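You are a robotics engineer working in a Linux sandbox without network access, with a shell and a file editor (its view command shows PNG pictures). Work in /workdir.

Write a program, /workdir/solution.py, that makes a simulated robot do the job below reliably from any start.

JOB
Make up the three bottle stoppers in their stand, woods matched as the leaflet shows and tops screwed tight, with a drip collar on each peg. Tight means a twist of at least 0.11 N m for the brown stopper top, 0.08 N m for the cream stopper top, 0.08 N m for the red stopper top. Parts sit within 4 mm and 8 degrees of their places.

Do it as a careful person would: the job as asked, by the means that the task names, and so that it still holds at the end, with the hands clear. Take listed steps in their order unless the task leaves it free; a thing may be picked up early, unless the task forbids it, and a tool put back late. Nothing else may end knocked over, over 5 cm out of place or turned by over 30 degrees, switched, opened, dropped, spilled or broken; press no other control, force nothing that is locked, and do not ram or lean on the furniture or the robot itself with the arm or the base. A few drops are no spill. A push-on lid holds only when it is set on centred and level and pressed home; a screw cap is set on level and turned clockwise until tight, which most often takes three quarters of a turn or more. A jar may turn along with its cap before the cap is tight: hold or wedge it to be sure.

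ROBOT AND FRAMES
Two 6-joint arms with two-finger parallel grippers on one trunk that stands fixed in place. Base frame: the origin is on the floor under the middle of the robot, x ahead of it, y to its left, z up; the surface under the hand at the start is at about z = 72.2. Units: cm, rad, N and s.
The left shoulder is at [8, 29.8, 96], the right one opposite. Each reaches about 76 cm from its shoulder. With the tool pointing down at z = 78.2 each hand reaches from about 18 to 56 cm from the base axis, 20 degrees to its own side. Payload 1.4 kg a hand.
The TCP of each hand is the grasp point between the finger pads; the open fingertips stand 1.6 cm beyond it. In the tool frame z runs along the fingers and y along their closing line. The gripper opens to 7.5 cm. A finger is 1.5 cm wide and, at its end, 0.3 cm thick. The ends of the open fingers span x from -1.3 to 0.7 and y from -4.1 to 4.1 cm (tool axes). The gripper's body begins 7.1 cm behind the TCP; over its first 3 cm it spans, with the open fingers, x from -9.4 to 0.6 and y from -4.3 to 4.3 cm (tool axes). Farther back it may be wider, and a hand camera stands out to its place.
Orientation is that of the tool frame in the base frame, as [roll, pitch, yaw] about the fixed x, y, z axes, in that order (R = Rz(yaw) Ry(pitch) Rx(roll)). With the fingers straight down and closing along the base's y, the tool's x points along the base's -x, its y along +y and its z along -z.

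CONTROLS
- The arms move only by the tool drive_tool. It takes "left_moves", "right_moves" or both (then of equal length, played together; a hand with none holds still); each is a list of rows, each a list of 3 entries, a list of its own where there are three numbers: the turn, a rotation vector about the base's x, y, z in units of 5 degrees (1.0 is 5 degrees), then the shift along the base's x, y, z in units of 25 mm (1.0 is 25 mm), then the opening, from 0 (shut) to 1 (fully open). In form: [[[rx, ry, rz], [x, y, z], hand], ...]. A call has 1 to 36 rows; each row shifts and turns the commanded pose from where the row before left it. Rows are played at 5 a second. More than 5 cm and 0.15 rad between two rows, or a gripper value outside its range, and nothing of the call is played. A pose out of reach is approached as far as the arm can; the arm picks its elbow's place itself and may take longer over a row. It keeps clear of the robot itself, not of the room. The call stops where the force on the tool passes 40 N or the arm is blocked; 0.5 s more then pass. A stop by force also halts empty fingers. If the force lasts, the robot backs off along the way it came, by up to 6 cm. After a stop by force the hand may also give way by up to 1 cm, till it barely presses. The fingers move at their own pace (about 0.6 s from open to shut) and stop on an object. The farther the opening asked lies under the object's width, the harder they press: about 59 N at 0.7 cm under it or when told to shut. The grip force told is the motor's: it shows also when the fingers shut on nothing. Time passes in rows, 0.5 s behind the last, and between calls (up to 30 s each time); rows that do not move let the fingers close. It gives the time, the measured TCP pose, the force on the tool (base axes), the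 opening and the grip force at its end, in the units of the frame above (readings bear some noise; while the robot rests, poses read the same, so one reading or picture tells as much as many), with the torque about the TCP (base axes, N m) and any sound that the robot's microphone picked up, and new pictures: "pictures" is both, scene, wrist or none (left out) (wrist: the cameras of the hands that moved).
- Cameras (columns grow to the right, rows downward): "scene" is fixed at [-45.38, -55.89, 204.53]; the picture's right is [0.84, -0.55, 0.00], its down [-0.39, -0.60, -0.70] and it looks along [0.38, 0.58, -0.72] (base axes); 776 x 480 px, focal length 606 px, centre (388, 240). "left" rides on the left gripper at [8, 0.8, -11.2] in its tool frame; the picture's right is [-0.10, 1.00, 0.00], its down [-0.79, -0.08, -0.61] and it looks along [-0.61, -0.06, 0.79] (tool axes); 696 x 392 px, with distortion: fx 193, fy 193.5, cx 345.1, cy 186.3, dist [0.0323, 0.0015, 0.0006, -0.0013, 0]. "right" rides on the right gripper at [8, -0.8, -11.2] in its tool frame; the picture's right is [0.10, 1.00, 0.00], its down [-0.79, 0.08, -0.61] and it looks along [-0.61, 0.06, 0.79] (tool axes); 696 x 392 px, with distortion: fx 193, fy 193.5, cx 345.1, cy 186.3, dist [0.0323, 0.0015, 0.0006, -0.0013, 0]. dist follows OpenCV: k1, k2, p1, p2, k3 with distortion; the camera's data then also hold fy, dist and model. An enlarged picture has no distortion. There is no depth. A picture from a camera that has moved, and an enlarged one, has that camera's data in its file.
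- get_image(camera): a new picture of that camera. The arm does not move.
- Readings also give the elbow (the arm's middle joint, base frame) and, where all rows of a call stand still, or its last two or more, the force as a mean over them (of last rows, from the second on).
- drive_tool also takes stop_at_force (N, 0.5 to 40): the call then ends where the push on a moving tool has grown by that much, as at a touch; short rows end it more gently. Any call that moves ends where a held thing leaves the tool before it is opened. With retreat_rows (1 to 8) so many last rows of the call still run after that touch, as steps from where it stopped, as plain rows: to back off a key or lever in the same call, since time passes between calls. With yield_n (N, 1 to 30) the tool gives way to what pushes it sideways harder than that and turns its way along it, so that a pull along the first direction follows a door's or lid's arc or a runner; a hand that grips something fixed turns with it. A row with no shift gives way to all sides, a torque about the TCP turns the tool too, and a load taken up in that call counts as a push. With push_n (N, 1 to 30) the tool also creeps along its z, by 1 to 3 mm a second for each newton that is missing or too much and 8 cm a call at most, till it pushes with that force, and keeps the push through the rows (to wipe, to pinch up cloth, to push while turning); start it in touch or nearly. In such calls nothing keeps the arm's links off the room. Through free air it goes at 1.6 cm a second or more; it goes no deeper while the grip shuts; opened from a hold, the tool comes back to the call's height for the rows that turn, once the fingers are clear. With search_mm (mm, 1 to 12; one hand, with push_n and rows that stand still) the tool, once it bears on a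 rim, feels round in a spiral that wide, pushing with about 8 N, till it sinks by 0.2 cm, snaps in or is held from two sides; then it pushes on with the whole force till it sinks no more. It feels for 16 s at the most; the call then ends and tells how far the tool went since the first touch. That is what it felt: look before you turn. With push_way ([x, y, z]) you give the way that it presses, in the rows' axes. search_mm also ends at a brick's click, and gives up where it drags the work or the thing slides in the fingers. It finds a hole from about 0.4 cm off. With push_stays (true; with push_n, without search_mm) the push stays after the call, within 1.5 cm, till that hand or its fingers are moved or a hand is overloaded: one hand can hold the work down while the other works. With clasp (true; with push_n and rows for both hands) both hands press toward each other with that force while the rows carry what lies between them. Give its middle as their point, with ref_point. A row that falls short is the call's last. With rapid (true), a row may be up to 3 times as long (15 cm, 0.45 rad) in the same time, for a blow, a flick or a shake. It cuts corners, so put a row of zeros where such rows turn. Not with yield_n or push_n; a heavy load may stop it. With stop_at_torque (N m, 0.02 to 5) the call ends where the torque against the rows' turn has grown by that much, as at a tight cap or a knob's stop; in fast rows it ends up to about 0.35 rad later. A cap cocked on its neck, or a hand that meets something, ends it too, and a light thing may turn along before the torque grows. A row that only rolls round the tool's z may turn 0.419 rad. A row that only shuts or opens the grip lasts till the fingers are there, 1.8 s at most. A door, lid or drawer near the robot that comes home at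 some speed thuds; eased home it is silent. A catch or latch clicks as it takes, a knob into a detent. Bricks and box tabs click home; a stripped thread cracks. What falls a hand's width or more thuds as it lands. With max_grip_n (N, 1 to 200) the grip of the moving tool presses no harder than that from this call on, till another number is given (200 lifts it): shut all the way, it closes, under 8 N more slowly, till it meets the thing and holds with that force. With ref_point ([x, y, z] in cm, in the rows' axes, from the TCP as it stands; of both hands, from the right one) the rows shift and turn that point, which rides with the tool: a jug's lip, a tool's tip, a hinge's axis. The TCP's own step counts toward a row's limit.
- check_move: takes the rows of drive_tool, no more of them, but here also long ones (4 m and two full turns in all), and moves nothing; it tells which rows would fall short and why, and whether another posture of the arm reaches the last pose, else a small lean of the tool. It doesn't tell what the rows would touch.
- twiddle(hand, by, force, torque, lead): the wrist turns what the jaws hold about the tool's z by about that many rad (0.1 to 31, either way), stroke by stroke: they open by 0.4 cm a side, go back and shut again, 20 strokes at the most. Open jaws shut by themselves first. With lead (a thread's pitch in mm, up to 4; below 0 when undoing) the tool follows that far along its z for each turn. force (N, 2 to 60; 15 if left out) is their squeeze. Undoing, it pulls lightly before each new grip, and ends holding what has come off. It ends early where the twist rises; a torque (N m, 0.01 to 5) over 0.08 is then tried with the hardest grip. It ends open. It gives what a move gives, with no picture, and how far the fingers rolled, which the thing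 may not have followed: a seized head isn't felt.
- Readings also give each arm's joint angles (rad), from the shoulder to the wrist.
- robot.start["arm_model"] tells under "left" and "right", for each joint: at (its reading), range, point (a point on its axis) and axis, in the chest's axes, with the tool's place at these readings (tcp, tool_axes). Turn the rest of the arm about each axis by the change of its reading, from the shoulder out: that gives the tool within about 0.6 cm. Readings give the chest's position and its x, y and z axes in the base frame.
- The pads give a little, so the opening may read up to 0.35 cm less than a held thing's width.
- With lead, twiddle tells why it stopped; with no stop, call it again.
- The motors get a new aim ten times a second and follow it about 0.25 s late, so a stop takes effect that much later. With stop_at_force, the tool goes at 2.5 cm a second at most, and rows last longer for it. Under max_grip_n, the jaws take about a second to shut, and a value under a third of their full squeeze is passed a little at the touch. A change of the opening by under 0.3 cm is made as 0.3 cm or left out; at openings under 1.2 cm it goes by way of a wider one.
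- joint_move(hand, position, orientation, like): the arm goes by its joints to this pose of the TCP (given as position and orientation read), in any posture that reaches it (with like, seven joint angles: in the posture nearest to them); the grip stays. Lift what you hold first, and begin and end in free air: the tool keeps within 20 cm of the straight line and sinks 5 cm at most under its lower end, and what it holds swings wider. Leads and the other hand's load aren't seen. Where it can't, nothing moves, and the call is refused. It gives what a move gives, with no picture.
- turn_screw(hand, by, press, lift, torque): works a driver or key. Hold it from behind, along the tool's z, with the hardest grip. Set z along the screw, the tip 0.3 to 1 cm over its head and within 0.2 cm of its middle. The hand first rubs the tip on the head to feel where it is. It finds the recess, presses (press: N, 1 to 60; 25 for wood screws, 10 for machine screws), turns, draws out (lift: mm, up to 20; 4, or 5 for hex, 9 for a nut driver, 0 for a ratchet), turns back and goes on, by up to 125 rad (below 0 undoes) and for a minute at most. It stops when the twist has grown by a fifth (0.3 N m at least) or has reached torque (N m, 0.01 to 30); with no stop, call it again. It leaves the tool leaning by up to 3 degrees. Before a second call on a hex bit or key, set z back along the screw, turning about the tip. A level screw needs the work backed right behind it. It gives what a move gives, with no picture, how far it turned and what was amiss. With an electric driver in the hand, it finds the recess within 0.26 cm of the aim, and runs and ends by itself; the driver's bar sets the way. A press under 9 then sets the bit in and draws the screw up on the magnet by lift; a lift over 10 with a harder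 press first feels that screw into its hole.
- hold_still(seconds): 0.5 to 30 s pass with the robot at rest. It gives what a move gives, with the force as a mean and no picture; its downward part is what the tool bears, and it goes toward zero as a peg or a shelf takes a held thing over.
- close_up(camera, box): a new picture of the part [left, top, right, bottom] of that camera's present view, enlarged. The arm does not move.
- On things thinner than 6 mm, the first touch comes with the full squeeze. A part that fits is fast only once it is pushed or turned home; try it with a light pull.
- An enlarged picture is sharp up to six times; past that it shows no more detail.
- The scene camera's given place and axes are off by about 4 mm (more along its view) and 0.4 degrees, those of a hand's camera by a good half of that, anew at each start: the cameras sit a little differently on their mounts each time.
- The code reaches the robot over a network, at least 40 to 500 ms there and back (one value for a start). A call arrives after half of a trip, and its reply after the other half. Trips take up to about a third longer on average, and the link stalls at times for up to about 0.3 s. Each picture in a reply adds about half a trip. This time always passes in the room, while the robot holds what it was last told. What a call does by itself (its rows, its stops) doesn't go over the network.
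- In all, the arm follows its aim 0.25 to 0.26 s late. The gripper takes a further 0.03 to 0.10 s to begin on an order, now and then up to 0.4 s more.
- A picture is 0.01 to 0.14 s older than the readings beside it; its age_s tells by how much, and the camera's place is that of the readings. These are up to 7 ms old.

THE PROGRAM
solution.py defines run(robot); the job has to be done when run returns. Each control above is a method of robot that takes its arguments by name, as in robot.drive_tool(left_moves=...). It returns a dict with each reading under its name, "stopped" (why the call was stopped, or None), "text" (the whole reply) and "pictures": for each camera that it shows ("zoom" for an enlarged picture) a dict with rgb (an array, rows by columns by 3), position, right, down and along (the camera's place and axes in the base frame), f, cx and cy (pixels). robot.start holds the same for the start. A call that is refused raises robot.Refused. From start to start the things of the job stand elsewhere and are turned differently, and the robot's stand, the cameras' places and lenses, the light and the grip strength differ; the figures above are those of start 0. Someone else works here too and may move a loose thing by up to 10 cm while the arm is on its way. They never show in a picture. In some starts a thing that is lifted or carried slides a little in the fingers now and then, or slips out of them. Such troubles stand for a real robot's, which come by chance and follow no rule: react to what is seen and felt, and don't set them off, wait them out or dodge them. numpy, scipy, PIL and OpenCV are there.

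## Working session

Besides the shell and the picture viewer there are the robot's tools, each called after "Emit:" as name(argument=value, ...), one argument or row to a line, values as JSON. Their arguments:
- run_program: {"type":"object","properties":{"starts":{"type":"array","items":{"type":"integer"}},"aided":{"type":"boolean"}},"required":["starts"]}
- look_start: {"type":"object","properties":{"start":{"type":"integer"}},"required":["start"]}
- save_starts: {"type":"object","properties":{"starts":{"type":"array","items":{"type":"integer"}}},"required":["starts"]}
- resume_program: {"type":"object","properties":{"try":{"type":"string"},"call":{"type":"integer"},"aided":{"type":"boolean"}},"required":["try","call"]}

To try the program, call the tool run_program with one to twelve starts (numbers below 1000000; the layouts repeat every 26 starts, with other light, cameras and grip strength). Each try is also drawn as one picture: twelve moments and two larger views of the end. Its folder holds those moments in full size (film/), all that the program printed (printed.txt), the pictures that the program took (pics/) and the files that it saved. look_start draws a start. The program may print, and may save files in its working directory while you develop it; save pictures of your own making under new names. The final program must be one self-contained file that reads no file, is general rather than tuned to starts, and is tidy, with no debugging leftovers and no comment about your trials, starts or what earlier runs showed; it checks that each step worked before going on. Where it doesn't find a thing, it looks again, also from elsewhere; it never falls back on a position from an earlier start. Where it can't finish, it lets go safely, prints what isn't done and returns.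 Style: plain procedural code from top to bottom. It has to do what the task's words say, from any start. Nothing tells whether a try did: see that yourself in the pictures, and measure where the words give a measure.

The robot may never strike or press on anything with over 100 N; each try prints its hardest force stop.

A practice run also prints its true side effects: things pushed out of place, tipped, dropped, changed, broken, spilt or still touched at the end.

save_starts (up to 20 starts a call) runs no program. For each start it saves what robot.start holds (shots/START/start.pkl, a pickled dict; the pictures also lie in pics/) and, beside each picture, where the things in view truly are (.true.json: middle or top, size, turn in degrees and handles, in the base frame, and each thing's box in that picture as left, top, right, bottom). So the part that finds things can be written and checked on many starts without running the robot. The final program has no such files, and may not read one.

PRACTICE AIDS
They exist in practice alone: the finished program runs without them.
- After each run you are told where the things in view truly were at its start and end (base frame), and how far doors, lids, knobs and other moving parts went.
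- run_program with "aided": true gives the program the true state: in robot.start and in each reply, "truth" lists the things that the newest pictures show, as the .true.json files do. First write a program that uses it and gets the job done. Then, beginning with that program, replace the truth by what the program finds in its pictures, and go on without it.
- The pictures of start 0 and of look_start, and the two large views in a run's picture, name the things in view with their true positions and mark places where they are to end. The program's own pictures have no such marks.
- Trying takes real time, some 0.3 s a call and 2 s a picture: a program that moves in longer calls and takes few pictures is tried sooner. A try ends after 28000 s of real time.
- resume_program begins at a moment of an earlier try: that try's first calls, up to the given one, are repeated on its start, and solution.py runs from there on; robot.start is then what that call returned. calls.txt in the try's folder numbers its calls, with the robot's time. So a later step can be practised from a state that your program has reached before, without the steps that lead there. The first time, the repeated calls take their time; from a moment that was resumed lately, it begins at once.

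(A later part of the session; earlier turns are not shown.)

```bash
cd /workdir && cat src/d_motion.py src/e_looking.py src/f_planning.py
```

```text
# ---------------------------------------------------------------- keeping clear

# The middle of the pads, in tool axes.
PAD = np.array([-0.05, 0.0, 1.0])

# Balls that fill a finger: height along the tool, radius, and places along the tool's x.
FINGER = [(1.45, 0.15, (0.55, 0.1, -0.4)), (0.8, 0.22, (0.5, -0.3, -1.05)), (0.0, 0.28, (0.45, -0.6, -1.7)),
          (-1.0, 0.38, (0.35, -0.7, -1.7, -2.6)), (-2.0, 0.6, (0.1, -1.2, -2.4, -3.4)),
          (-3.3, 0.85, (-0.1, -1.8, -3.5, -5.2)), (-5.1, 1.2, (-0.5, -2.8, -5.0, -6.8, -8.4))]
PALM = ([(x, y, -7.8, 1.3) for x in (0, -2.7, -5.4, -8.1) for y in (-4.8, -2.4, 0, 2.4, 4.8)]
        + [(-4.4, 0, -11.5, 3.0), (-4.4, 0, -16.6, 4.0), (-4.4, 0, -22.0, 4.5), (2, 0, -12, 1.5), (5.5, 0, -12.5, 1.5)])


def hand_balls(hand, opening):
    """Rows of centre and radius, in tool axes, of balls that fill a hand at an opening (or at many)."""
    fingers = [(x, side * r, z, r) for z, r, xs in FINGER for x in xs for side in (-1, 1)]
    balls = np.array(fingers + PALM + [(9, 0.8 * SIDE[hand], -12.5, 1.9)])
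    balls[:, 3] += 0.025 * np.linalg.norm(balls[:, :3] - PAD, axis=1)
    apart = np.zeros_like(balls)
    apart[:len(fingers), 1] = np.sign(balls[:len(fingers), 1]) / 2
    return balls + np.multiply.outer(opening, apart)


def gaps(poses, balls, but=()):
    """For each pose, the least gap from the balls to the surfaces below and to everything else."""
    points = poses[0][..., None, :] + balls[..., :3] @ np.swapaxes(poses[1], -1, -2)
    local = in_stand_axes(points)
    below = np.minimum(points[..., 2] - TABLE, box_distance(points, BOARD))
    below = np.minimum(below, np.where((np.abs(local[..., :2]) < STAND[1][:2]).all(-1), local[..., 2] - STAND[1][2], 99))
    beside = np.minimum(box_distance(points, RACK), box_distance(local, (STAND[0], STAND[1] - 0.6 * UP)))
    low, high = points.reshape(-1, 3).min(0) - 12, points.reshape(-1, 3).max(0) + 12
    for shape, pose in known_things(but):
        if (pose[0] > low).all() and (pose[0] < high).all():
            beside = np.minimum(beside, part_distance(points, shape, pose))
    if world['leaflet'] is not None:
        beside = np.minimum(beside, box_distance((points - world['leaflet'][0]) @ world['leaflet'][1], LEAFLET))
    return (below - balls[..., 3]).min(-1), (beside - balls[..., 3]).min(-1)


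def loaded_balls(hand):
    arm = arms[hand]
    balls = hand_balls(hand, max(arm['opening'], arm['width']))
    if arm['held'] is None:
        return balls
    points = arm['hold'][0] + skin(arm['held']['shape']) @ arm['hold'][1].T
    return np.vstack([balls, np.c_[points, np.zeros(len(points))]])


# ---------------------------------------------------------------- moving

LEAD = np.array([0.8, 0.8, 1.3, 0.04, 0.04, 0.04])
STIFFNESS = np.array([8000, 8000, 8000, 1000, 1000, 1000])


def joint_path(start, goal):
    return np.linspace(start, goal, int(np.abs(goal - start).max() / 0.06) + 2)


def route(hand, goal):
    """Joint angles that lead to the goal by way of raised poses, keeping well clear of everything."""
    arm = arms[hand]
    balls = loaded_balls(hand)

    def clear(q):
        below, beside = gaps(link_frames(hand, q, arm['errors'])[-1], balls)
        return np.minimum(0.4 * below, beside)

    def raised(q):
        pose = link_frames(hand, q, arm['errors'])[-1]
        back = unit((shoulder(hand) - pose[0]) * (1, 1, 0))
        lifts = [rough_joints(hand, shifted(pose, up * UP + pull * back))
                 for up, pull in ((3, 0), (6, 0), (6, 3), (10, 0), (10, 4), (14, 2), (14, 8), (20, 12))]
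        return [q] + [lift for lift in lifts if joint_room(lift) > 0.02]

    def fault(a, b, ends):
        path = joint_path(a, b)
        places = link_frames(hand, path, arm['errors'])[-1][0]
        wanted = np.min([gap - 0.15 + 0.2 * np.linalg.norm((places - place) * (1.5, 1.5, 0.2), axis=1)
                         for place, gap in ends], 0)
        return max(0.0, (np.minimum(wanted, 3.0) - clear(path)).max())

    ends = [(link_frames(hand, q, arm['errors'])[-1][0], clear(q)) for q in (arm['q'], goal)]
    ups = [(q, fault(arm['q'], q, ends)) for q in raised(arm['q'])]
    downs = [(q, fault(q, goal, ends)) for q in raised(goal)]
    ways = [(30 * (f + g) + np.abs(np.diff([arm['q'], a, b, goal], axis=0)).max(1).sum(), a, b)
            for a, f in ups for b, g in downs]
    best = (math.inf,)
    for cost, a, b in sorted(ways, key=lambda way: way[0]):
        if cost < best[0]:
            best = min(best, (cost + 30 * fault(a, b, ends), a, b), key=lambda way: way[0])
    dev_log('  route', hand, best[0]) if best[0] > 8 else None  #dev
    if best[0] > 60:
        raise Trouble('no clear way for the arm')
    return [arm['q'], best[1], best[2], goal]


def travel_to_joints(hand, goal):
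    stops = route(hand, goal)
    readings = []
    for a, b in zip(stops, stops[1:]):
        if np.abs(a - b).max() > 1e-6:
            readings += list(zip(*link_frames(hand, joint_path(a, b)[1:])[-1]))
    if readings:
        drive(hand, readings)


def travel(hand, pose):
    """Brings the TCP to a pose through free air."""
    q = reach(hand, pose)[0]
    if joint_room(q) < 0:
        raise Trouble('a pose is out of reach')
    travel_to_joints(hand, q)


def move(hand, pose, pace=0.4):
    """Moves the TCP straight to a pose; the aim keeps its lead over the reading, which makes up for sag and friction."""
    arm = arms[hand]
    q, reading = reach(hand, pose)
    if not np.isfinite(q).all():
        raise Trouble('a pose is out of reach')
    lead = np.clip(difference(arm['reading'], arm['aim']), -LEAD, LEAD)
    drive(hand, [nudged(reading, lead)], pace, rests=0)


def nudge(hand, step, pace=0.4):
    """Shifts the aim by a step that is given in the board frame."""
    arm = arms[hand]
    drive(hand, [shifted(arm['aim'], step @ correction(hand, arm['q'])[1])], pace, rests=0)


def steer(hand, local, goal, heights):
    """Works a point of the tool down to each height over a goal, taking out what it strays at every step."""
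    for height in heights:
        tool = tool_pose(hand)
        miss = goal + height * UP - tool[0] - tool[1] @ local
        if np.linalg.norm(miss[:2]) > 0.04 or abs(miss[2]) > 0.12:
            nudge(hand, miss * (0.85, 0.85, 1.0 if abs(miss[2]) > 0.12 else 0.0))
            dev_log('  steer', height, miss, '->', goal + height * UP - tool_pose(hand)[0] - tool_pose(hand)[1] @ local)  #dev


def grip(hand, opening, force=FULL_GRIP):
    arms[hand]['opening'] = opening
    return drive(hand, [], max_grip_n=force)


def pressing(hand, pose, point, push):
    """The aim under which the tool, held up at a pose, pushes with a force (N) at a point."""
    q = reach(hand, pose)[0]
    if not np.isfinite(q).all():
        raise Trouble('a pose is out of reach')
    frames = link_frames(hand, q + np.vstack([np.zeros(6), 1e-4 * np.eye(6)]), arms[hand]['errors'])[-1]
    slopes = np.array([difference((frames[0][0], frames[1][0]), (p, r)) for p, r in zip(*frames)][1:]) / 1e-4
    torques = slopes @ np.r_[push, np.cross(point - pose[0], push)]
    return link_frames(hand, q + torques / STIFFNESS)[-1]
# ---------------------------------------------------------------- looking round

# For the left arm, mirrored for the right: x, y, z, heading and lean; the first in the base frame.
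PARKED = (22, 48, 97, 35, 0)
FIRST_LOOKS = [(33, 17, 97, -15, 8), (30, 8, 97, -30, 5), (36, 26, 97, -25, 15), (28, 22, 101, 10, 10), (36, 6, 99, -50, 15)]
ROUND = [(-12, 28, 19, -5, -8), (-3, 35, 18, -35, 0), (4, 27, 18, -10, 5), (3, 16, 18, 35, 10), (4, 5, 19, -25, 10),
         (-7, 6, 20, -70, 0), (-9, 18, 20, 55, 0)]


def mirrored(hand, x, y, z, heading, lean):
    return np.array([x, y * SIDE[hand], z], float), tool_axes(heading * SIDE[hand], lean)


def swing_to(hand, q):
    """Goes straight by the joints, high above everything."""
    drive(hand, list(zip(*link_frames(hand, joint_path(arms[hand]['q'], q)[1:])[-1])))


def park(hand):
    q = solve_joints(hand, mirrored(hand, *PARKED))
    if np.abs(q - arms[hand]['q']).max() > 0.1:
        (travel_to_joints if arms[hand]['sightings'] else swing_to)(hand, q)


def look(hand):
    view = photograph(hand)
    view['sighted'] = sight(view)
    return view


def find_board(hand):
    for place in FIRST_LOOKS:
        swing_to(hand, solve_joints(hand, mirrored(hand, *place)))
        view = look(hand)
        if view['sighted']:
            return view
    raise Trouble('the parts board was not found')


def look_round(hand):
    """Wide pictures of the hand's half of the board."""
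    park(OTHER[hand])
    views = [] if arms[hand]['sightings'] else [find_board(hand)]
    for x, y, z, heading, lean in ROUND:
        poses = [mirrored(hand, x, y, z, heading, lean + more) for more in range(0, 50, 5)]
        for pose in [pose for pose in poses if joint_room(reach(hand, pose)[0]) > 0.05][:1]:
            travel(hand, pose)
            views.append(look(hand))
    arms[hand]['sample view'] = views[-1]
    return views


def viewpoints(hand):
    """Reachable poses clear of everything, each with the view that the camera would have."""
    x, y, heading, lean = np.array(list(itertools.product(range(-18, 15, 8), range(-6, 45, 8), range(-90, 91, 30),
                                                          (-12, 8, 28)))).T
    poses = np.c_[x, y * SIDE[hand], np.full(len(x), 16.0)], tool_axes(heading, lean)
    q = rough_joints(hand, poses)
    usable = (joint_room(q) > 0.1) & (np.minimum(*gaps(poses, hand_balls(hand, FULL_OPENING))) > 4)
    model = arms[hand]['sample view']
    mount = compose(inverse(model['tool']), model['eye'])
    return [(pose, angles, dict(model, eye=compose(pose, mount)))
            for pose, angles in zip(zip(poses[0][usable], poses[1][usable]), q[usable])]


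def inspect(hand, spots, times=3, closely=True):
    """Pictures of each spot from several sides."""
    if not spots:
        return []
    park(OTHER[hand])
    spots = np.array(spots)
    corners = spots[:, None] + np.array([[2.5, 0, 0], [-2.5, 0, 0], [0, 2.5, 0], [0, -2.5, 0], [0, 0, 4]])
    choices = viewpoints(hand)
    backs = np.array([view['eye'][0] for _, _, view in choices])[:, None] - spots
    far, backs = np.linalg.norm(backs, axis=2), unit(backs)
    worth = np.array([(in_picture(view, corners).all(1) & in_sight(view, spots + 0.5 * UP)) for _, _, view in choices])
    worth = worth * np.minimum(1, 28 / far) * (0.4 + 0.6 * backs[..., 2]) * (far < 45)
    seen, views = np.zeros(len(spots)), []
    for _ in range(3 * times):
        gains = worth * (seen < times)
        ways = np.array([np.abs(q - arms[hand]['q']).max() for _, q, _ in choices])
        best = (gains.sum(1) / (1 + 0.15 * ways)).argmax()
        if gains[best].max() < 0.15:
            break
        travel(hand, choices[best][0])
        views.append(look(hand))
        wide, zooms = views[-1], []
        for i in np.nonzero(gains[best] > 0.15)[0]:
            if closely and not any(in_picture(zoom, corners[i]).all() for zoom in zooms):
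                zooms.append(close_up(wide, spots[i] + UP, 5.0))
            seen[i] += 1
            worth[:, i] *= np.minimum(1, np.linalg.norm(backs[:, i] - backs[best, i], axis=1) / 0.55)
        views += zooms
    return views


def nearer_hand(point):
    return min(SIDE, key=lambda hand: np.linalg.norm((shoulder(hand) - point)[:2]))


def take_stock(hand, views):
    """Looks closer at what the wide pictures show, beginning with this hand, till the lost parts are found."""
    tried = []
    for _ in range(4):
        if not lost_parts():
            break
        spots = busy_spots([view for view in views if not view['enlarged']], known_things())
        spots = [spot for spot in spots if all(np.linalg.norm(spot - other) > 1.5 for other in tried)][:len(lost_parts()) + 2]
        tried += spots
        for looker in (hand, OTHER[hand]):
            mine = [spot for spot in spots if nearer_hand(spot) == looker]
            if mine and lost_parts():
                views = views + inspect(looker, mine)
                recognise(views, mine)
                hand = looker


def survey():
    """Ties both arms to the board and finds the leaflet and the parts."""
    views = []
    for hand in SIDE:
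        first = not arms[hand]['sightings']
        if first and arms[OTHER[hand]]['sightings']:
            arms[hand].update(foot=arms[OTHER[hand]]['errors'][0], foot_spread=np.array([1.5, 1.5, 0.7, 0.008, 0.008, 0.02]))
            calibrate(hand)
        own = look_round(hand)
        if first:
            measure_mount(hand, own)
        views += own
    find_leaflet(views)
    take_stock('right', views)
# ---------------------------------------------------------------- choosing grasps

# The height on each shape's axis where the pads take it, and the tilts at which it may be put down.
WAISTS = {'cone': 4.7, 'ring': 0.9, 'collar': 1.2, 'red top': 2.15, 'brown top': 2.7, 'cream top': 1.9}
RESTS = {'cone': (91,), 'ring': (0, 20), 'collar': (0, 20), 'red top': (0, 87), 'brown top': (0, 72), 'cream top': (0, 90)}
WAISTS.update({shape: height + WAISTS[top] for shape, (top, height) in TOP_HEIGHTS.items()})
RESTS.update({shape: (82,) for shape in TOP_HEIGHTS})
REVERSIBLE = ('ring', 'collar')
SPARE = 1.5
REGRASP = 3.0
STROKE = 60


def tool_turns(cants):
    """Tool axes of every heading and lean, with the closing line so many degrees off level."""
    heading, cant, lean = np.radians(np.array(list(itertools.product(range(0, 360, 15), cants, range(-35, 66, 5)))).T)
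    return about_z(heading) @ about_x(cant) @ about_y(-lean) @ POINTING_DOWN


LEVEL_TURNS = tool_turns([0])
ALL_TURNS = tool_turns([0, -10, 10, -20, 20, -28, 28])


def waist(shape, pose):
    return pose[0] + WAISTS[shape] * pose[1][..., 2]


def lacking(have, least, ample):
    """The cost of having little room: none where it is ample, 1 at the least that will do, endless below that."""
    return np.where(have < least, np.inf, (np.maximum(ample - have, 0) / (ample - least)) ** 2)


def pose_costs(hand, poses, openings, but):
    """The cost of coming down to each tool pose, and how far short of it the fingers have to stop."""
    room = np.minimum(*[joint_room(rough_joints(hand, shifted(poses, height * UP))) for height in (0, 6)])
    costs, short = 3 * lacking(room, 0.04, 0.3), np.zeros(len(room))
    rows = np.nonzero(np.isfinite(costs) & (poses[1][:, 2, 2] < -0.25))[0]
    costs[np.setdiff1d(np.arange(len(room)), rows)] = np.inf
    if len(rows):
        balls = hand_balls(hand, np.broadcast_to(openings, room.shape)[rows])
        below, beside = gaps((poses[0][rows], poses[1][rows]), balls, but)
        above = gaps((poses[0][rows] + 2.5 * UP, poses[1][rows]), balls, but)[1]
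        short[rows] = np.maximum(0.2 - below, 0)
        costs[rows] += 2 * lacking(0.55 - short[rows], 0, 0.5) + 3 * lacking(np.minimum(beside, above), 0.2, 1.3)
    return costs, short


def pinches(shape, pose, turns):
    """The tool poses that take a part under these turns, the openings that they need and the cost of their skew."""
    centre, closing = waist(shape, pose), turns[:, :, 1]
    across = (pose[0] + skin(shape) @ pose[1].T - centre) @ closing.T
    low, high = across.min(0), across.max(0)
    skew = np.arcsin(np.minimum(np.abs(closing @ pose[1][:, 2]), 1))
    costs = 4 * np.sin(2 * skew) ** 2 + skew + 6 * closing[:, 2] ** 2 + lacking(FULL_OPENING - high + low, 1.2, SPARE)
    places = centre + closing * (low + high)[:, None] / 2 - turns @ PAD
    return (places, turns), np.minimum(high - low + SPARE, FULL_OPENING), costs


def lies_in_hand(shape, axis, turns):
    """A number for the way that a part's axis lies in the hand under each turn."""
    x, y, z = (axis @ turns).T
    way = np.where(z > 0, -1, 1) if shape in REVERSIBLE else 1
    lean, skew = np.degrees([np.arctan2(-way * x, -way * z), np.arcsin(np.clip(way * y, -1, 1))])
    return (np.rint(lean / 5) % 72 * 13 + np.rint(skew / 15) + 6).astype(int)


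def seat_costs(hand, shape, seat, poses, openings, but):
    """The cost of seating a part from each tool pose. A top needs room for a stroke; the camera should look down."""
    costs = []
    for stroke in np.radians(np.linspace(0, -STROKE, 4)) if kind(shape) == 'top' else [0.0]:
        swung = compose((seat[0], about_z(stroke)), shifted(poses, -seat[0]))
        costs.append(pose_costs(hand, swung, openings, but)[0])
    return np.mean(costs, 0) + 1.5 * (1 + poses[1][:, 2, 2])


def clear_spots(part):
    """Places spread over the board where there is room to put a part down."""
    grid = np.array([(x, y, 1.5) for x in np.arange(-11, 11.1, 2) for y in np.arange(-35, 35.1, 2)])
    room = gaps((grid, np.eye(3)), np.zeros((1, 4)), [part])[1] - length(part['shape']) / 2
    spots = []
    for i in np.argsort(0.12 * grid[:, 0] - np.minimum(room, 6)):
        if room[i] > 2.5 and all(np.linalg.norm(grid[i, :2] - spot[:2]) > 8 for spot in spots):
            spots.append(grid[i] * (1, 1, 0))
    return spots[:14]


def poses_on_spot(shape, spot, tilt):
    """The poses of every heading in which a tilted part touches the board with its waist over a spot."""
    lying = about_y(math.radians(tilt))
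    centre = spot - ((skin(shape) - WAISTS[shape] * UP) @ lying.T)[:, 2].min() * UP
    return [(centre - WAISTS[shape] * axes[:, 2], axes) for axes in about_z(np.radians(range(0, 360 if tilt else 1, 15))) @ lying]


def way_stations(part):
    """Resting poses to put a part down in, each with the cost of every turn of either hand there."""
    shape, stations = part['shape'], []
    for spot, tilt in itertools.product(clear_spots(part), RESTS[shape]):
        poses = poses_on_spot(shape, spot, tilt)
        costs = {hand: pose_costs(hand, (waist(shape, poses[0]) - LEVEL_TURNS @ PAD, LEVEL_TURNS), 6.5, [part])[0] for hand in SIDE}
        for pose in poses:
            skewed = pinches(shape, pose, LEVEL_TURNS)[2] + 0.5 * (0 < tilt < 45)
            stations.append(dict(pose=pose, costs={hand: costs[hand] + skewed for hand in SIDE},
                                 lies=lies_in_hand(shape, pose[1][:, 2], LEVEL_TURNS)))
    return stations


def plan(part, seat):
    """The first grasp of the cheapest way to a seat, by way of stations where no one grasp serves at both ends."""
    shape, pose = part['shape'], part['pose']
    turns = about_z(math.atan2(pose[1][1, 2], pose[1][0, 2])) @ ALL_TURNS
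    poses, openings, skewed = pinches(shape, pose, turns)
    lies = lies_in_hand(shape, pose[1][:, 2], turns)
    seated, widths, _ = pinches(shape, shifted(seat, 0.4 * UP), LEVEL_TURNS)
    starts, to_come, stations = {}, {}, []
    for hand in SIDE:
        starts[hand] = pose_costs(hand, poses, openings, [part])
        to_come[hand] = np.full(72 * 13, np.inf)
        np.minimum.at(to_come[hand], lies_in_hand(shape, UP, LEVEL_TURNS),
                      seat_costs(hand, shape, seat, seated, widths - 0.7, [part]))

    def cheapest():
        totals = {hand: starts[hand][0] + skewed + to_come[hand][lies] for hand in SIDE}
        return min((totals[hand].min(), hand, totals[hand].argmin()) for hand in SIDE)

    if cheapest()[0] > REGRASP:
        stations = way_stations(part)
        for _ in range(3):
            for station in stations:
                station['to come'] = REGRASP + min((station['costs'][hand] + to_come[hand][station['lies']]).min() for hand in SIDE)
            for station, hand in itertools.product(stations, SIDE):
                np.minimum.at(to_come[hand], station['lies'], station['costs'][hand] + station['to come'])
    cost, hand, i = cheapest()
    return dict(cost=cost, hand=hand, pose=(poses[0][i] + starts[hand][1][i] * UP, turns[i]), opening=openings[i], stations=stations)


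def holding_poses(hold, pose, step=10):
    """The tool poses that bring a held part to a pose, all round its axis."""
    spins = about_z(np.radians(np.arange(0, 360, step)))
    return compose((pose[0], pose[1] @ spins), inverse(hold))


def best_station(hand, part, hold, stations):
    """The cost, the part's pose and the tool's pose for putting a held part down where it is best taken on from."""
    best = math.inf, None, None
    for station in sorted(stations, key=lambda station: station['to come']):
        if station['to come'] < best[0]:
            poses = holding_poses(hold, station['pose'])
            costs, short = pose_costs(hand, poses, 6.5, [part])
            i = costs.argmin()
            if costs[i] + station['to come'] < best[0]:
                best = costs[i] + station['to come'], station['pose'], (poses[0][i] + short[i] * UP, poses[1][i])
    return best


def best_seating(hand, part, hold, seat):
    """The cost and the tool's pose for bringing a held part to its seat."""
    poses = holding_poses(hold, shifted(seat, 0.4 * UP))
    costs = seat_costs(hand, part['shape'], seat, poses, 2 * max(r for r, _ in PROFILES[part['shape']]) + 0.8, [part])
    i = costs.argmin()
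    return costs[i], (poses[0][i] - 0.4 * UP, poses[1][i])
```

```bash
cd /workdir && cat src/g_handling.py
```

```text
# ---------------------------------------------------------------- handling a part

HOVER = 5.5
GRIP = 40
EMPTY = 0.8


def title(part):
    return part['shape'] if ' ' in part['shape'] else f"{part['wood']} {part['shape']}"


def doubt_along(axes, shifts, turns):
    """The covariance of a pose whose spreads are given along the axes."""
    both = np.kron(np.eye(2), axes)
    return both @ np.diag(np.square([*shifts, *turns])) @ both.T


def enlarge(view, shape, pose):
    return close_up(view, middle(shape, pose), max(length(shape) / 2, 2.0) + 1.2)


def confirm(hand, part):
    """Measures from close by where a loose part lies; it counts as lost where it is not found there."""
    shape, pose = part['shape'], part['pose']
    zoom = enlarge(look(hand), shape, pose)
    upright = angle_between(pose[1][:, 2], UP) < 8
    guesses = [(pose[0], np.eye(3))] if upright else [pose] + [reversed_pose(shape, pose)] * (kind(shape) == 'top')
    doubt = doubt_along(np.eye(3), (0.3, 0.3, 0.12), (0.005,) * 3 if upright else (0.05, 0.05, 0.15))
    fits = [fit_part(shape, guess, [zoom], doubt, others=known_things([part])) for guess in guesses]
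    found, share, count = max(fits, key=lambda fit: fit[1] + 0.05 * (fit is fits[0]))
    dev_log('confirm', title(part), [round(fit[1], 2) for fit in fits], count, 'moved', middle(shape, found) - middle(shape, pose), dev_miss(part, found))  #dev
    dev_shot('confirm', zoom, [(shape, found)])  #dev
    if share < ENOUGH[kind(shape)] - 0.05 or count < 25:
        part['sure'] = False
        raise Trouble(f'the {title(part)} is not where it was')
    part['pose'] = found


def check_hold(hand, view, spread):
    """Measures how the part lies in the hand; tells the enlarged picture."""
    arm = arms[hand]
    shape, tool = arm['held']['shape'], view['tool']
    expected = compose(tool, arm['hold'])
    zoom = enlarge(view, shape, expected)
    doubt = doubt_along(tool[1], (spread, 0.3 * spread, spread), (0.15 * spread, 0.4 * spread, 0.15 * spread))
    pose, share, count = fit_part(shape, expected, [unmasked(zoom)], doubt)
    dev_log('hold', title(arm['held']), share, count, 'slid', (middle(shape, pose) - middle(shape, expected)) @ tool[1], np.degrees(np.cross(expected[1][:, 2], pose[1][:, 2]) @ tool[1]), dev_miss(arm['held'], pose), 'ray', unit(pose[0] - view['eye'][0]))  #dev
    dev_shot('hold', zoom, [(shape, pose)])  #dev
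    if share > 0.25:
        arm['hold'] = compose(inverse(tool), pose)
    return zoom


def pick_up(part, seat):
    """Takes a part on the cheapest way to its seat; tells the plan."""
    shape = part['shape']
    for _ in range(3):
        way, before = plan(part, seat), part['pose']
        if way['cost'] == math.inf:
            raise Trouble(f'no grasp was found for the {title(part)}')
        hand = way['hand']
        dev_log('PLAN', title(part), hand, way['cost'], dev_turn(way['pose']), 'opening', way['opening'], 'stations', len(way['stations']))  #dev
        park(OTHER[hand])
        arms[hand]['opening'] = way['opening']
        travel(hand, shifted(way['pose'], HOVER * UP))
        confirm(hand, part)
        step = waist(shape, part['pose']) - waist(shape, before)
        if np.linalg.norm(step) < 0.8 and angle_between(before[1][:, 2], part['pose'][1][:, 2]) < 8:
            break
    else:
        raise Trouble(f'the {title(part)} does not lie still')
    arm, grasp = arms[hand], shifted(way['pose'], step * (1, 1, 0))
    move(hand, shifted(grasp, 2.8 * UP))
    steer(hand, np.zeros(3), grasp[0], (0.9, 0.1))
    grip(hand, 0, GRIP)
    hold = compose(inverse(tool_pose(hand)), part['pose'])
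    dev_log('gripped', arm['width'], 'of', way['opening'] - SPARE, 'waist', waist(shape, hold))  #dev
    narrowest = min(2 * max(r for r, _ in PROFILES[shape]), length(shape))
    if not narrowest - 0.8 < arm['width'] < way['opening'] - 0.3:
        part['sure'] = False
        grip(hand, way['opening'])
        raise Trouble(f'the fingers did not close on the {title(part)}')
    if shape in REVERSIBLE and hold[1][2, 2] > 0:
        hold = reversed_pose(shape, hold)
    arm.update(held=part, hold=shifted(hold, (0, -waist(shape, hold)[1], 0)))
    part.update(pose=None, place=None)
    move(hand, shifted(grasp, HOVER * UP))
    check_hold(hand, look(hand), 0.3)
    return way


def let_go(hand):
    """Opens the fingers a little and lifts them clear."""
    arm = arms[hand]
    grip(hand, min(arm['width'] + 1.0, FULL_OPENING))
    arm['held'] = None
    move(hand, shifted(tool_pose(hand), HOVER * UP))


def put_down(hand, pose, tool):
    """Lays the held part on the board."""
    part = arms[hand]['held']
    dev_log('PUT DOWN', title(part), dev_turn(tool), middle(part['shape'], pose))  #dev
    travel(hand, shifted(tool, 3 * UP))
    move(hand, shifted(tool, 1.0 * UP))
    steer(hand, np.zeros(3), tool[0], (0.3, -0.1))
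    part['pose'] = pose
    let_go(hand)
    if angle_between(pose[1][:, 2], UP) < 45:
        part['pose'] = middle(part['shape'], pose) * (1, 1, 0), np.eye(3)
    confirm(hand, part)


def fetch(part, place):
    """Brings a part into a hand in such a way that it can be seated; tells the hand and its pose at the seat."""
    for _ in range(4):
        lay = part['pose']
        way = pick_up(part, seat_pose(part['shape'], place))
        hand = way['hand']
        cost, tool = best_seating(hand, part, arms[hand]['hold'], seat_pose(part['shape'], place))
        detour = best_station(hand, part, arms[hand]['hold'], way['stations'] + [{'pose': lay, 'to come': 20.0}])
        dev_log('seating', cost, dev_turn(tool), 'detour', detour[0])  #dev
        if cost < detour[0]:
            return hand, tool
        if detour[0] == math.inf:
            break
        put_down(hand, *detour[1:])
    raise Trouble(f'the {title(part)} could not be taken the right way round')


# ---------------------------------------------------------------- seating a part

def stand_outline(pose, view):
    edges = visible_edges(view, placed_edges(STAND_EDGES, pose))
    edges = edges[~hidden_by(things_in_view(), edges[:, :3], view['eye'][0])]
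    return edges[:, :3], edges[:, 3:6]


def things_in_view():
    return known_things() + [(arm['held']['shape'], compose(tool_pose(hand), arm['hold']))
                             for hand, arm in arms.items() if arm['held'] is not None]


def find_entry(hand, shape, place):
    """Measures in one view how the part lies in the hand and where the hole, stud or peg is that it goes to."""
    view = look(hand)
    check_hold(hand, view, 0.15)
    y = (PEGS if shape == 'collar' else HOLES)[place]
    stand, share, count = fit_edges(stand_outline, world['stand'], [view],
                                    doubt_along(np.eye(3), (0.2, 0.2, 0.1), (0.003, 0.003, 0.01)), (0.4, 0.3, 0.2, 0.15))
    dev_log('  stand', share, count, difference(world['stand'], stand) * [1, 1, 1, 57, 57, 57])  #dev
    entry = compose(stand, (np.array([0, y, ENTRY[kind(shape)]]), np.eye(3)))[0]
    zoom = close_up(view, entry, 3.0)
    doubt = doubt_along(np.eye(3), (0.05,) * 3, (0.003,) * 3)
    if kind(shape) in ('cone', 'stopper'):
        pose, share, count = fit_edges(stand_outline, stand, [zoom], doubt, (0.15, 0.1, 0.1))
        seen = compose(pose, (np.array([0, y, ENTRY[kind(shape)]]), np.eye(3)))[0]
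        dev_shot('entry', zoom, [], pose)  #dev
    else:
        target, foot = ('peg', STAND[1][2]) if shape == 'collar' else ('cone', SEATED['cone'])
        expected = compose(stand, (np.array([0, y, foot]), np.eye(3)))
        others = [(other, pose) for other, pose in things_in_view()
                  if other != target or np.linalg.norm(pose[0] - expected[0]) > 2]
        pose, share, count = fit_part(target, expected, [zoom], doubt, (0.2, 0.15, 0.1, 0.1), others)
        seen = pose[0] + pose[1][:, 2] * (ENTRY[kind(shape)] - foot)
        dev_shot('entry', zoom, [(target, pose)])  #dev
    dev_log('  entry', share, count, seen - entry, 'nominal', seen - on_stand(y, ENTRY[kind(shape)])[0])  #dev
    return seen if share > 0.3 else entry


def foot_of_held(hand):
    return compose(tool_pose(hand), arms[hand]['hold'])[0]


def level_over(hand, point):
    """Moves the held part upright to a point."""
    tool = tool_pose(hand)
    foot, axes = compose(tool, arms[hand]['hold'])
    move(hand, shifted(turned(tool, foot, swing(axes[:, 2], UP)), point - foot))


# Where the pecks come down, outward from the shoulder and to the side. A part that is pressed on a rim slides outward.
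PECKS = [(-0.12, 0), (-0.12, 0), (0, 0), (-0.25, 0), (0.15, 0), (-0.1, 0.13), (-0.1, -0.13), (0, 0), (-0.1, 0.22), (-0.1, -0.22)]


def insert(hand, place, tool):
    """Sets the held part over its hole, stud or peg, pecks till it sinks, and lowers it to its seat."""
    arm = arms[hand]
    shape = arm['held']['shape']
    depth = ENTRY[kind(shape)] - SEATED[kind(shape)]
    travel(hand, shifted(tool, (depth + 2.0) * UP))
    entry = find_entry(hand, shape, place)
    level_over(hand, entry + 1.3 * UP)
    outward = unit((entry - shoulder(hand)) * (1, 1, 0))
    sideways = np.cross(UP, outward)
    for i, (out, side) in enumerate(PECKS):
        if i % 2 == 0:
            entry = find_entry(hand, shape, place)
        goal = entry + out * outward + side * sideways
        steer(hand, arm['hold'][0], goal, (0.9, 0.5))
        for _ in range(2):
            stray = (goal - foot_of_held(hand)) @ sideways
            if abs(stray) > 0.08:
                nudge(hand, stray * sideways)
        free, height = arm['aim'], foot_of_held(hand)[2] - entry[2]
        dev_log('peck', i, 'from', (foot_of_held(hand) - entry) @ np.array([outward, sideways, UP]).T)  #dev
        nudge(hand, -(height + 1.2) * UP, 0.15)
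        for _ in range(4):
            miss = entry + side * sideways - foot_of_held(hand)
            dev_log('   at', (foot_of_held(hand) - entry) @ np.array([outward, sideways, UP]).T)  #dev
            if miss[2] > 0.35:
                drive(hand, [shifted(free, -(height + depth + 0.3) * UP)], 0.2, rests=0)
                return entry
            nudge(hand, unit(miss * (1, 1, 0)) * np.clip(1.5 * np.linalg.norm(miss[:2]), 0.15, 0.35), 0.2)
        drive(hand, [shifted(free, 1.2 * UP)], 0.4, rests=0)
    raise Trouble(f"the {title(arm['held'])} does not go on")


def press_home(hand, entry):
    """Pushes the held part down till it is at the height of its seat."""
    shape = arms[hand]['held']['shape']
    for _ in range(4):
        left = foot_of_held(hand)[2] - entry[2] + ENTRY[kind(shape)] - SEATED[kind(shape)]
        dev_log('  home', foot_of_held(hand) - entry, left)  #dev
        if left < 0.15:
            break
        nudge(hand, -min(left + 0.3, 1.0) * UP, 0.2)


def fit_at_seat(part, place, views):
    """Looks for a part on or over its seat. Notes its pose, none where it is not there, and its place if it sits well."""
    shape = part['shape']
    seat = seat_pose(shape, place)
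    others = [thing for thing in known_things([part]) if np.linalg.norm((thing[1][0] - seat[0])[:2]) > 2]
    doubt = doubt_along(np.eye(3), (0.1, 0.1, 0.3), (0.05, 0.05, 0.01))
    heights = np.linspace(0, ENTRY[kind(shape)] - SEATED[kind(shape)], 4)
    fits = [fit_part(shape, shifted(seat, height * UP), views, doubt, others=others) for height in heights]
    pose, share, count = max(fits, key=lambda fit: fit[1] + 0.05 * (fit is fits[0]))
    dev_log('SEATED?', title(part), place, [round(fit[1], 2) for fit in fits], count, pose[0] - seat[0], angle_between(pose[1][:, 2], UP), dev_miss(part, seat))  #dev
    dev_shot('seated', views[0], [(shape, pose)]) if views else None  #dev
    part.update(pose=pose if share > ENOUGH[kind(shape)] - 0.08 else None, place=None)
    if part['pose'] is not None and np.linalg.norm(pose[0] - seat[0]) < 0.45 and angle_between(pose[1][:, 2], UP) < 8:
        part.update(pose=seat, place=None if kind(shape) == 'top' else place)


def set_in_place(hand, place, tool):
    part = arms[hand]['held']
    press_home(hand, insert(hand, place, tool))
    seat = seat_pose(part['shape'], place)
    part.update(pose=seat, sure=False)
    let_go(hand)
    fit_at_seat(part, place, [enlarge(look(hand), part['shape'], seat)])
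    if part['place'] is None:
        part['pose'] = seat
        raise Trouble(f'the {title(part)} does not sit at its place')
    part['sure'] = True
```

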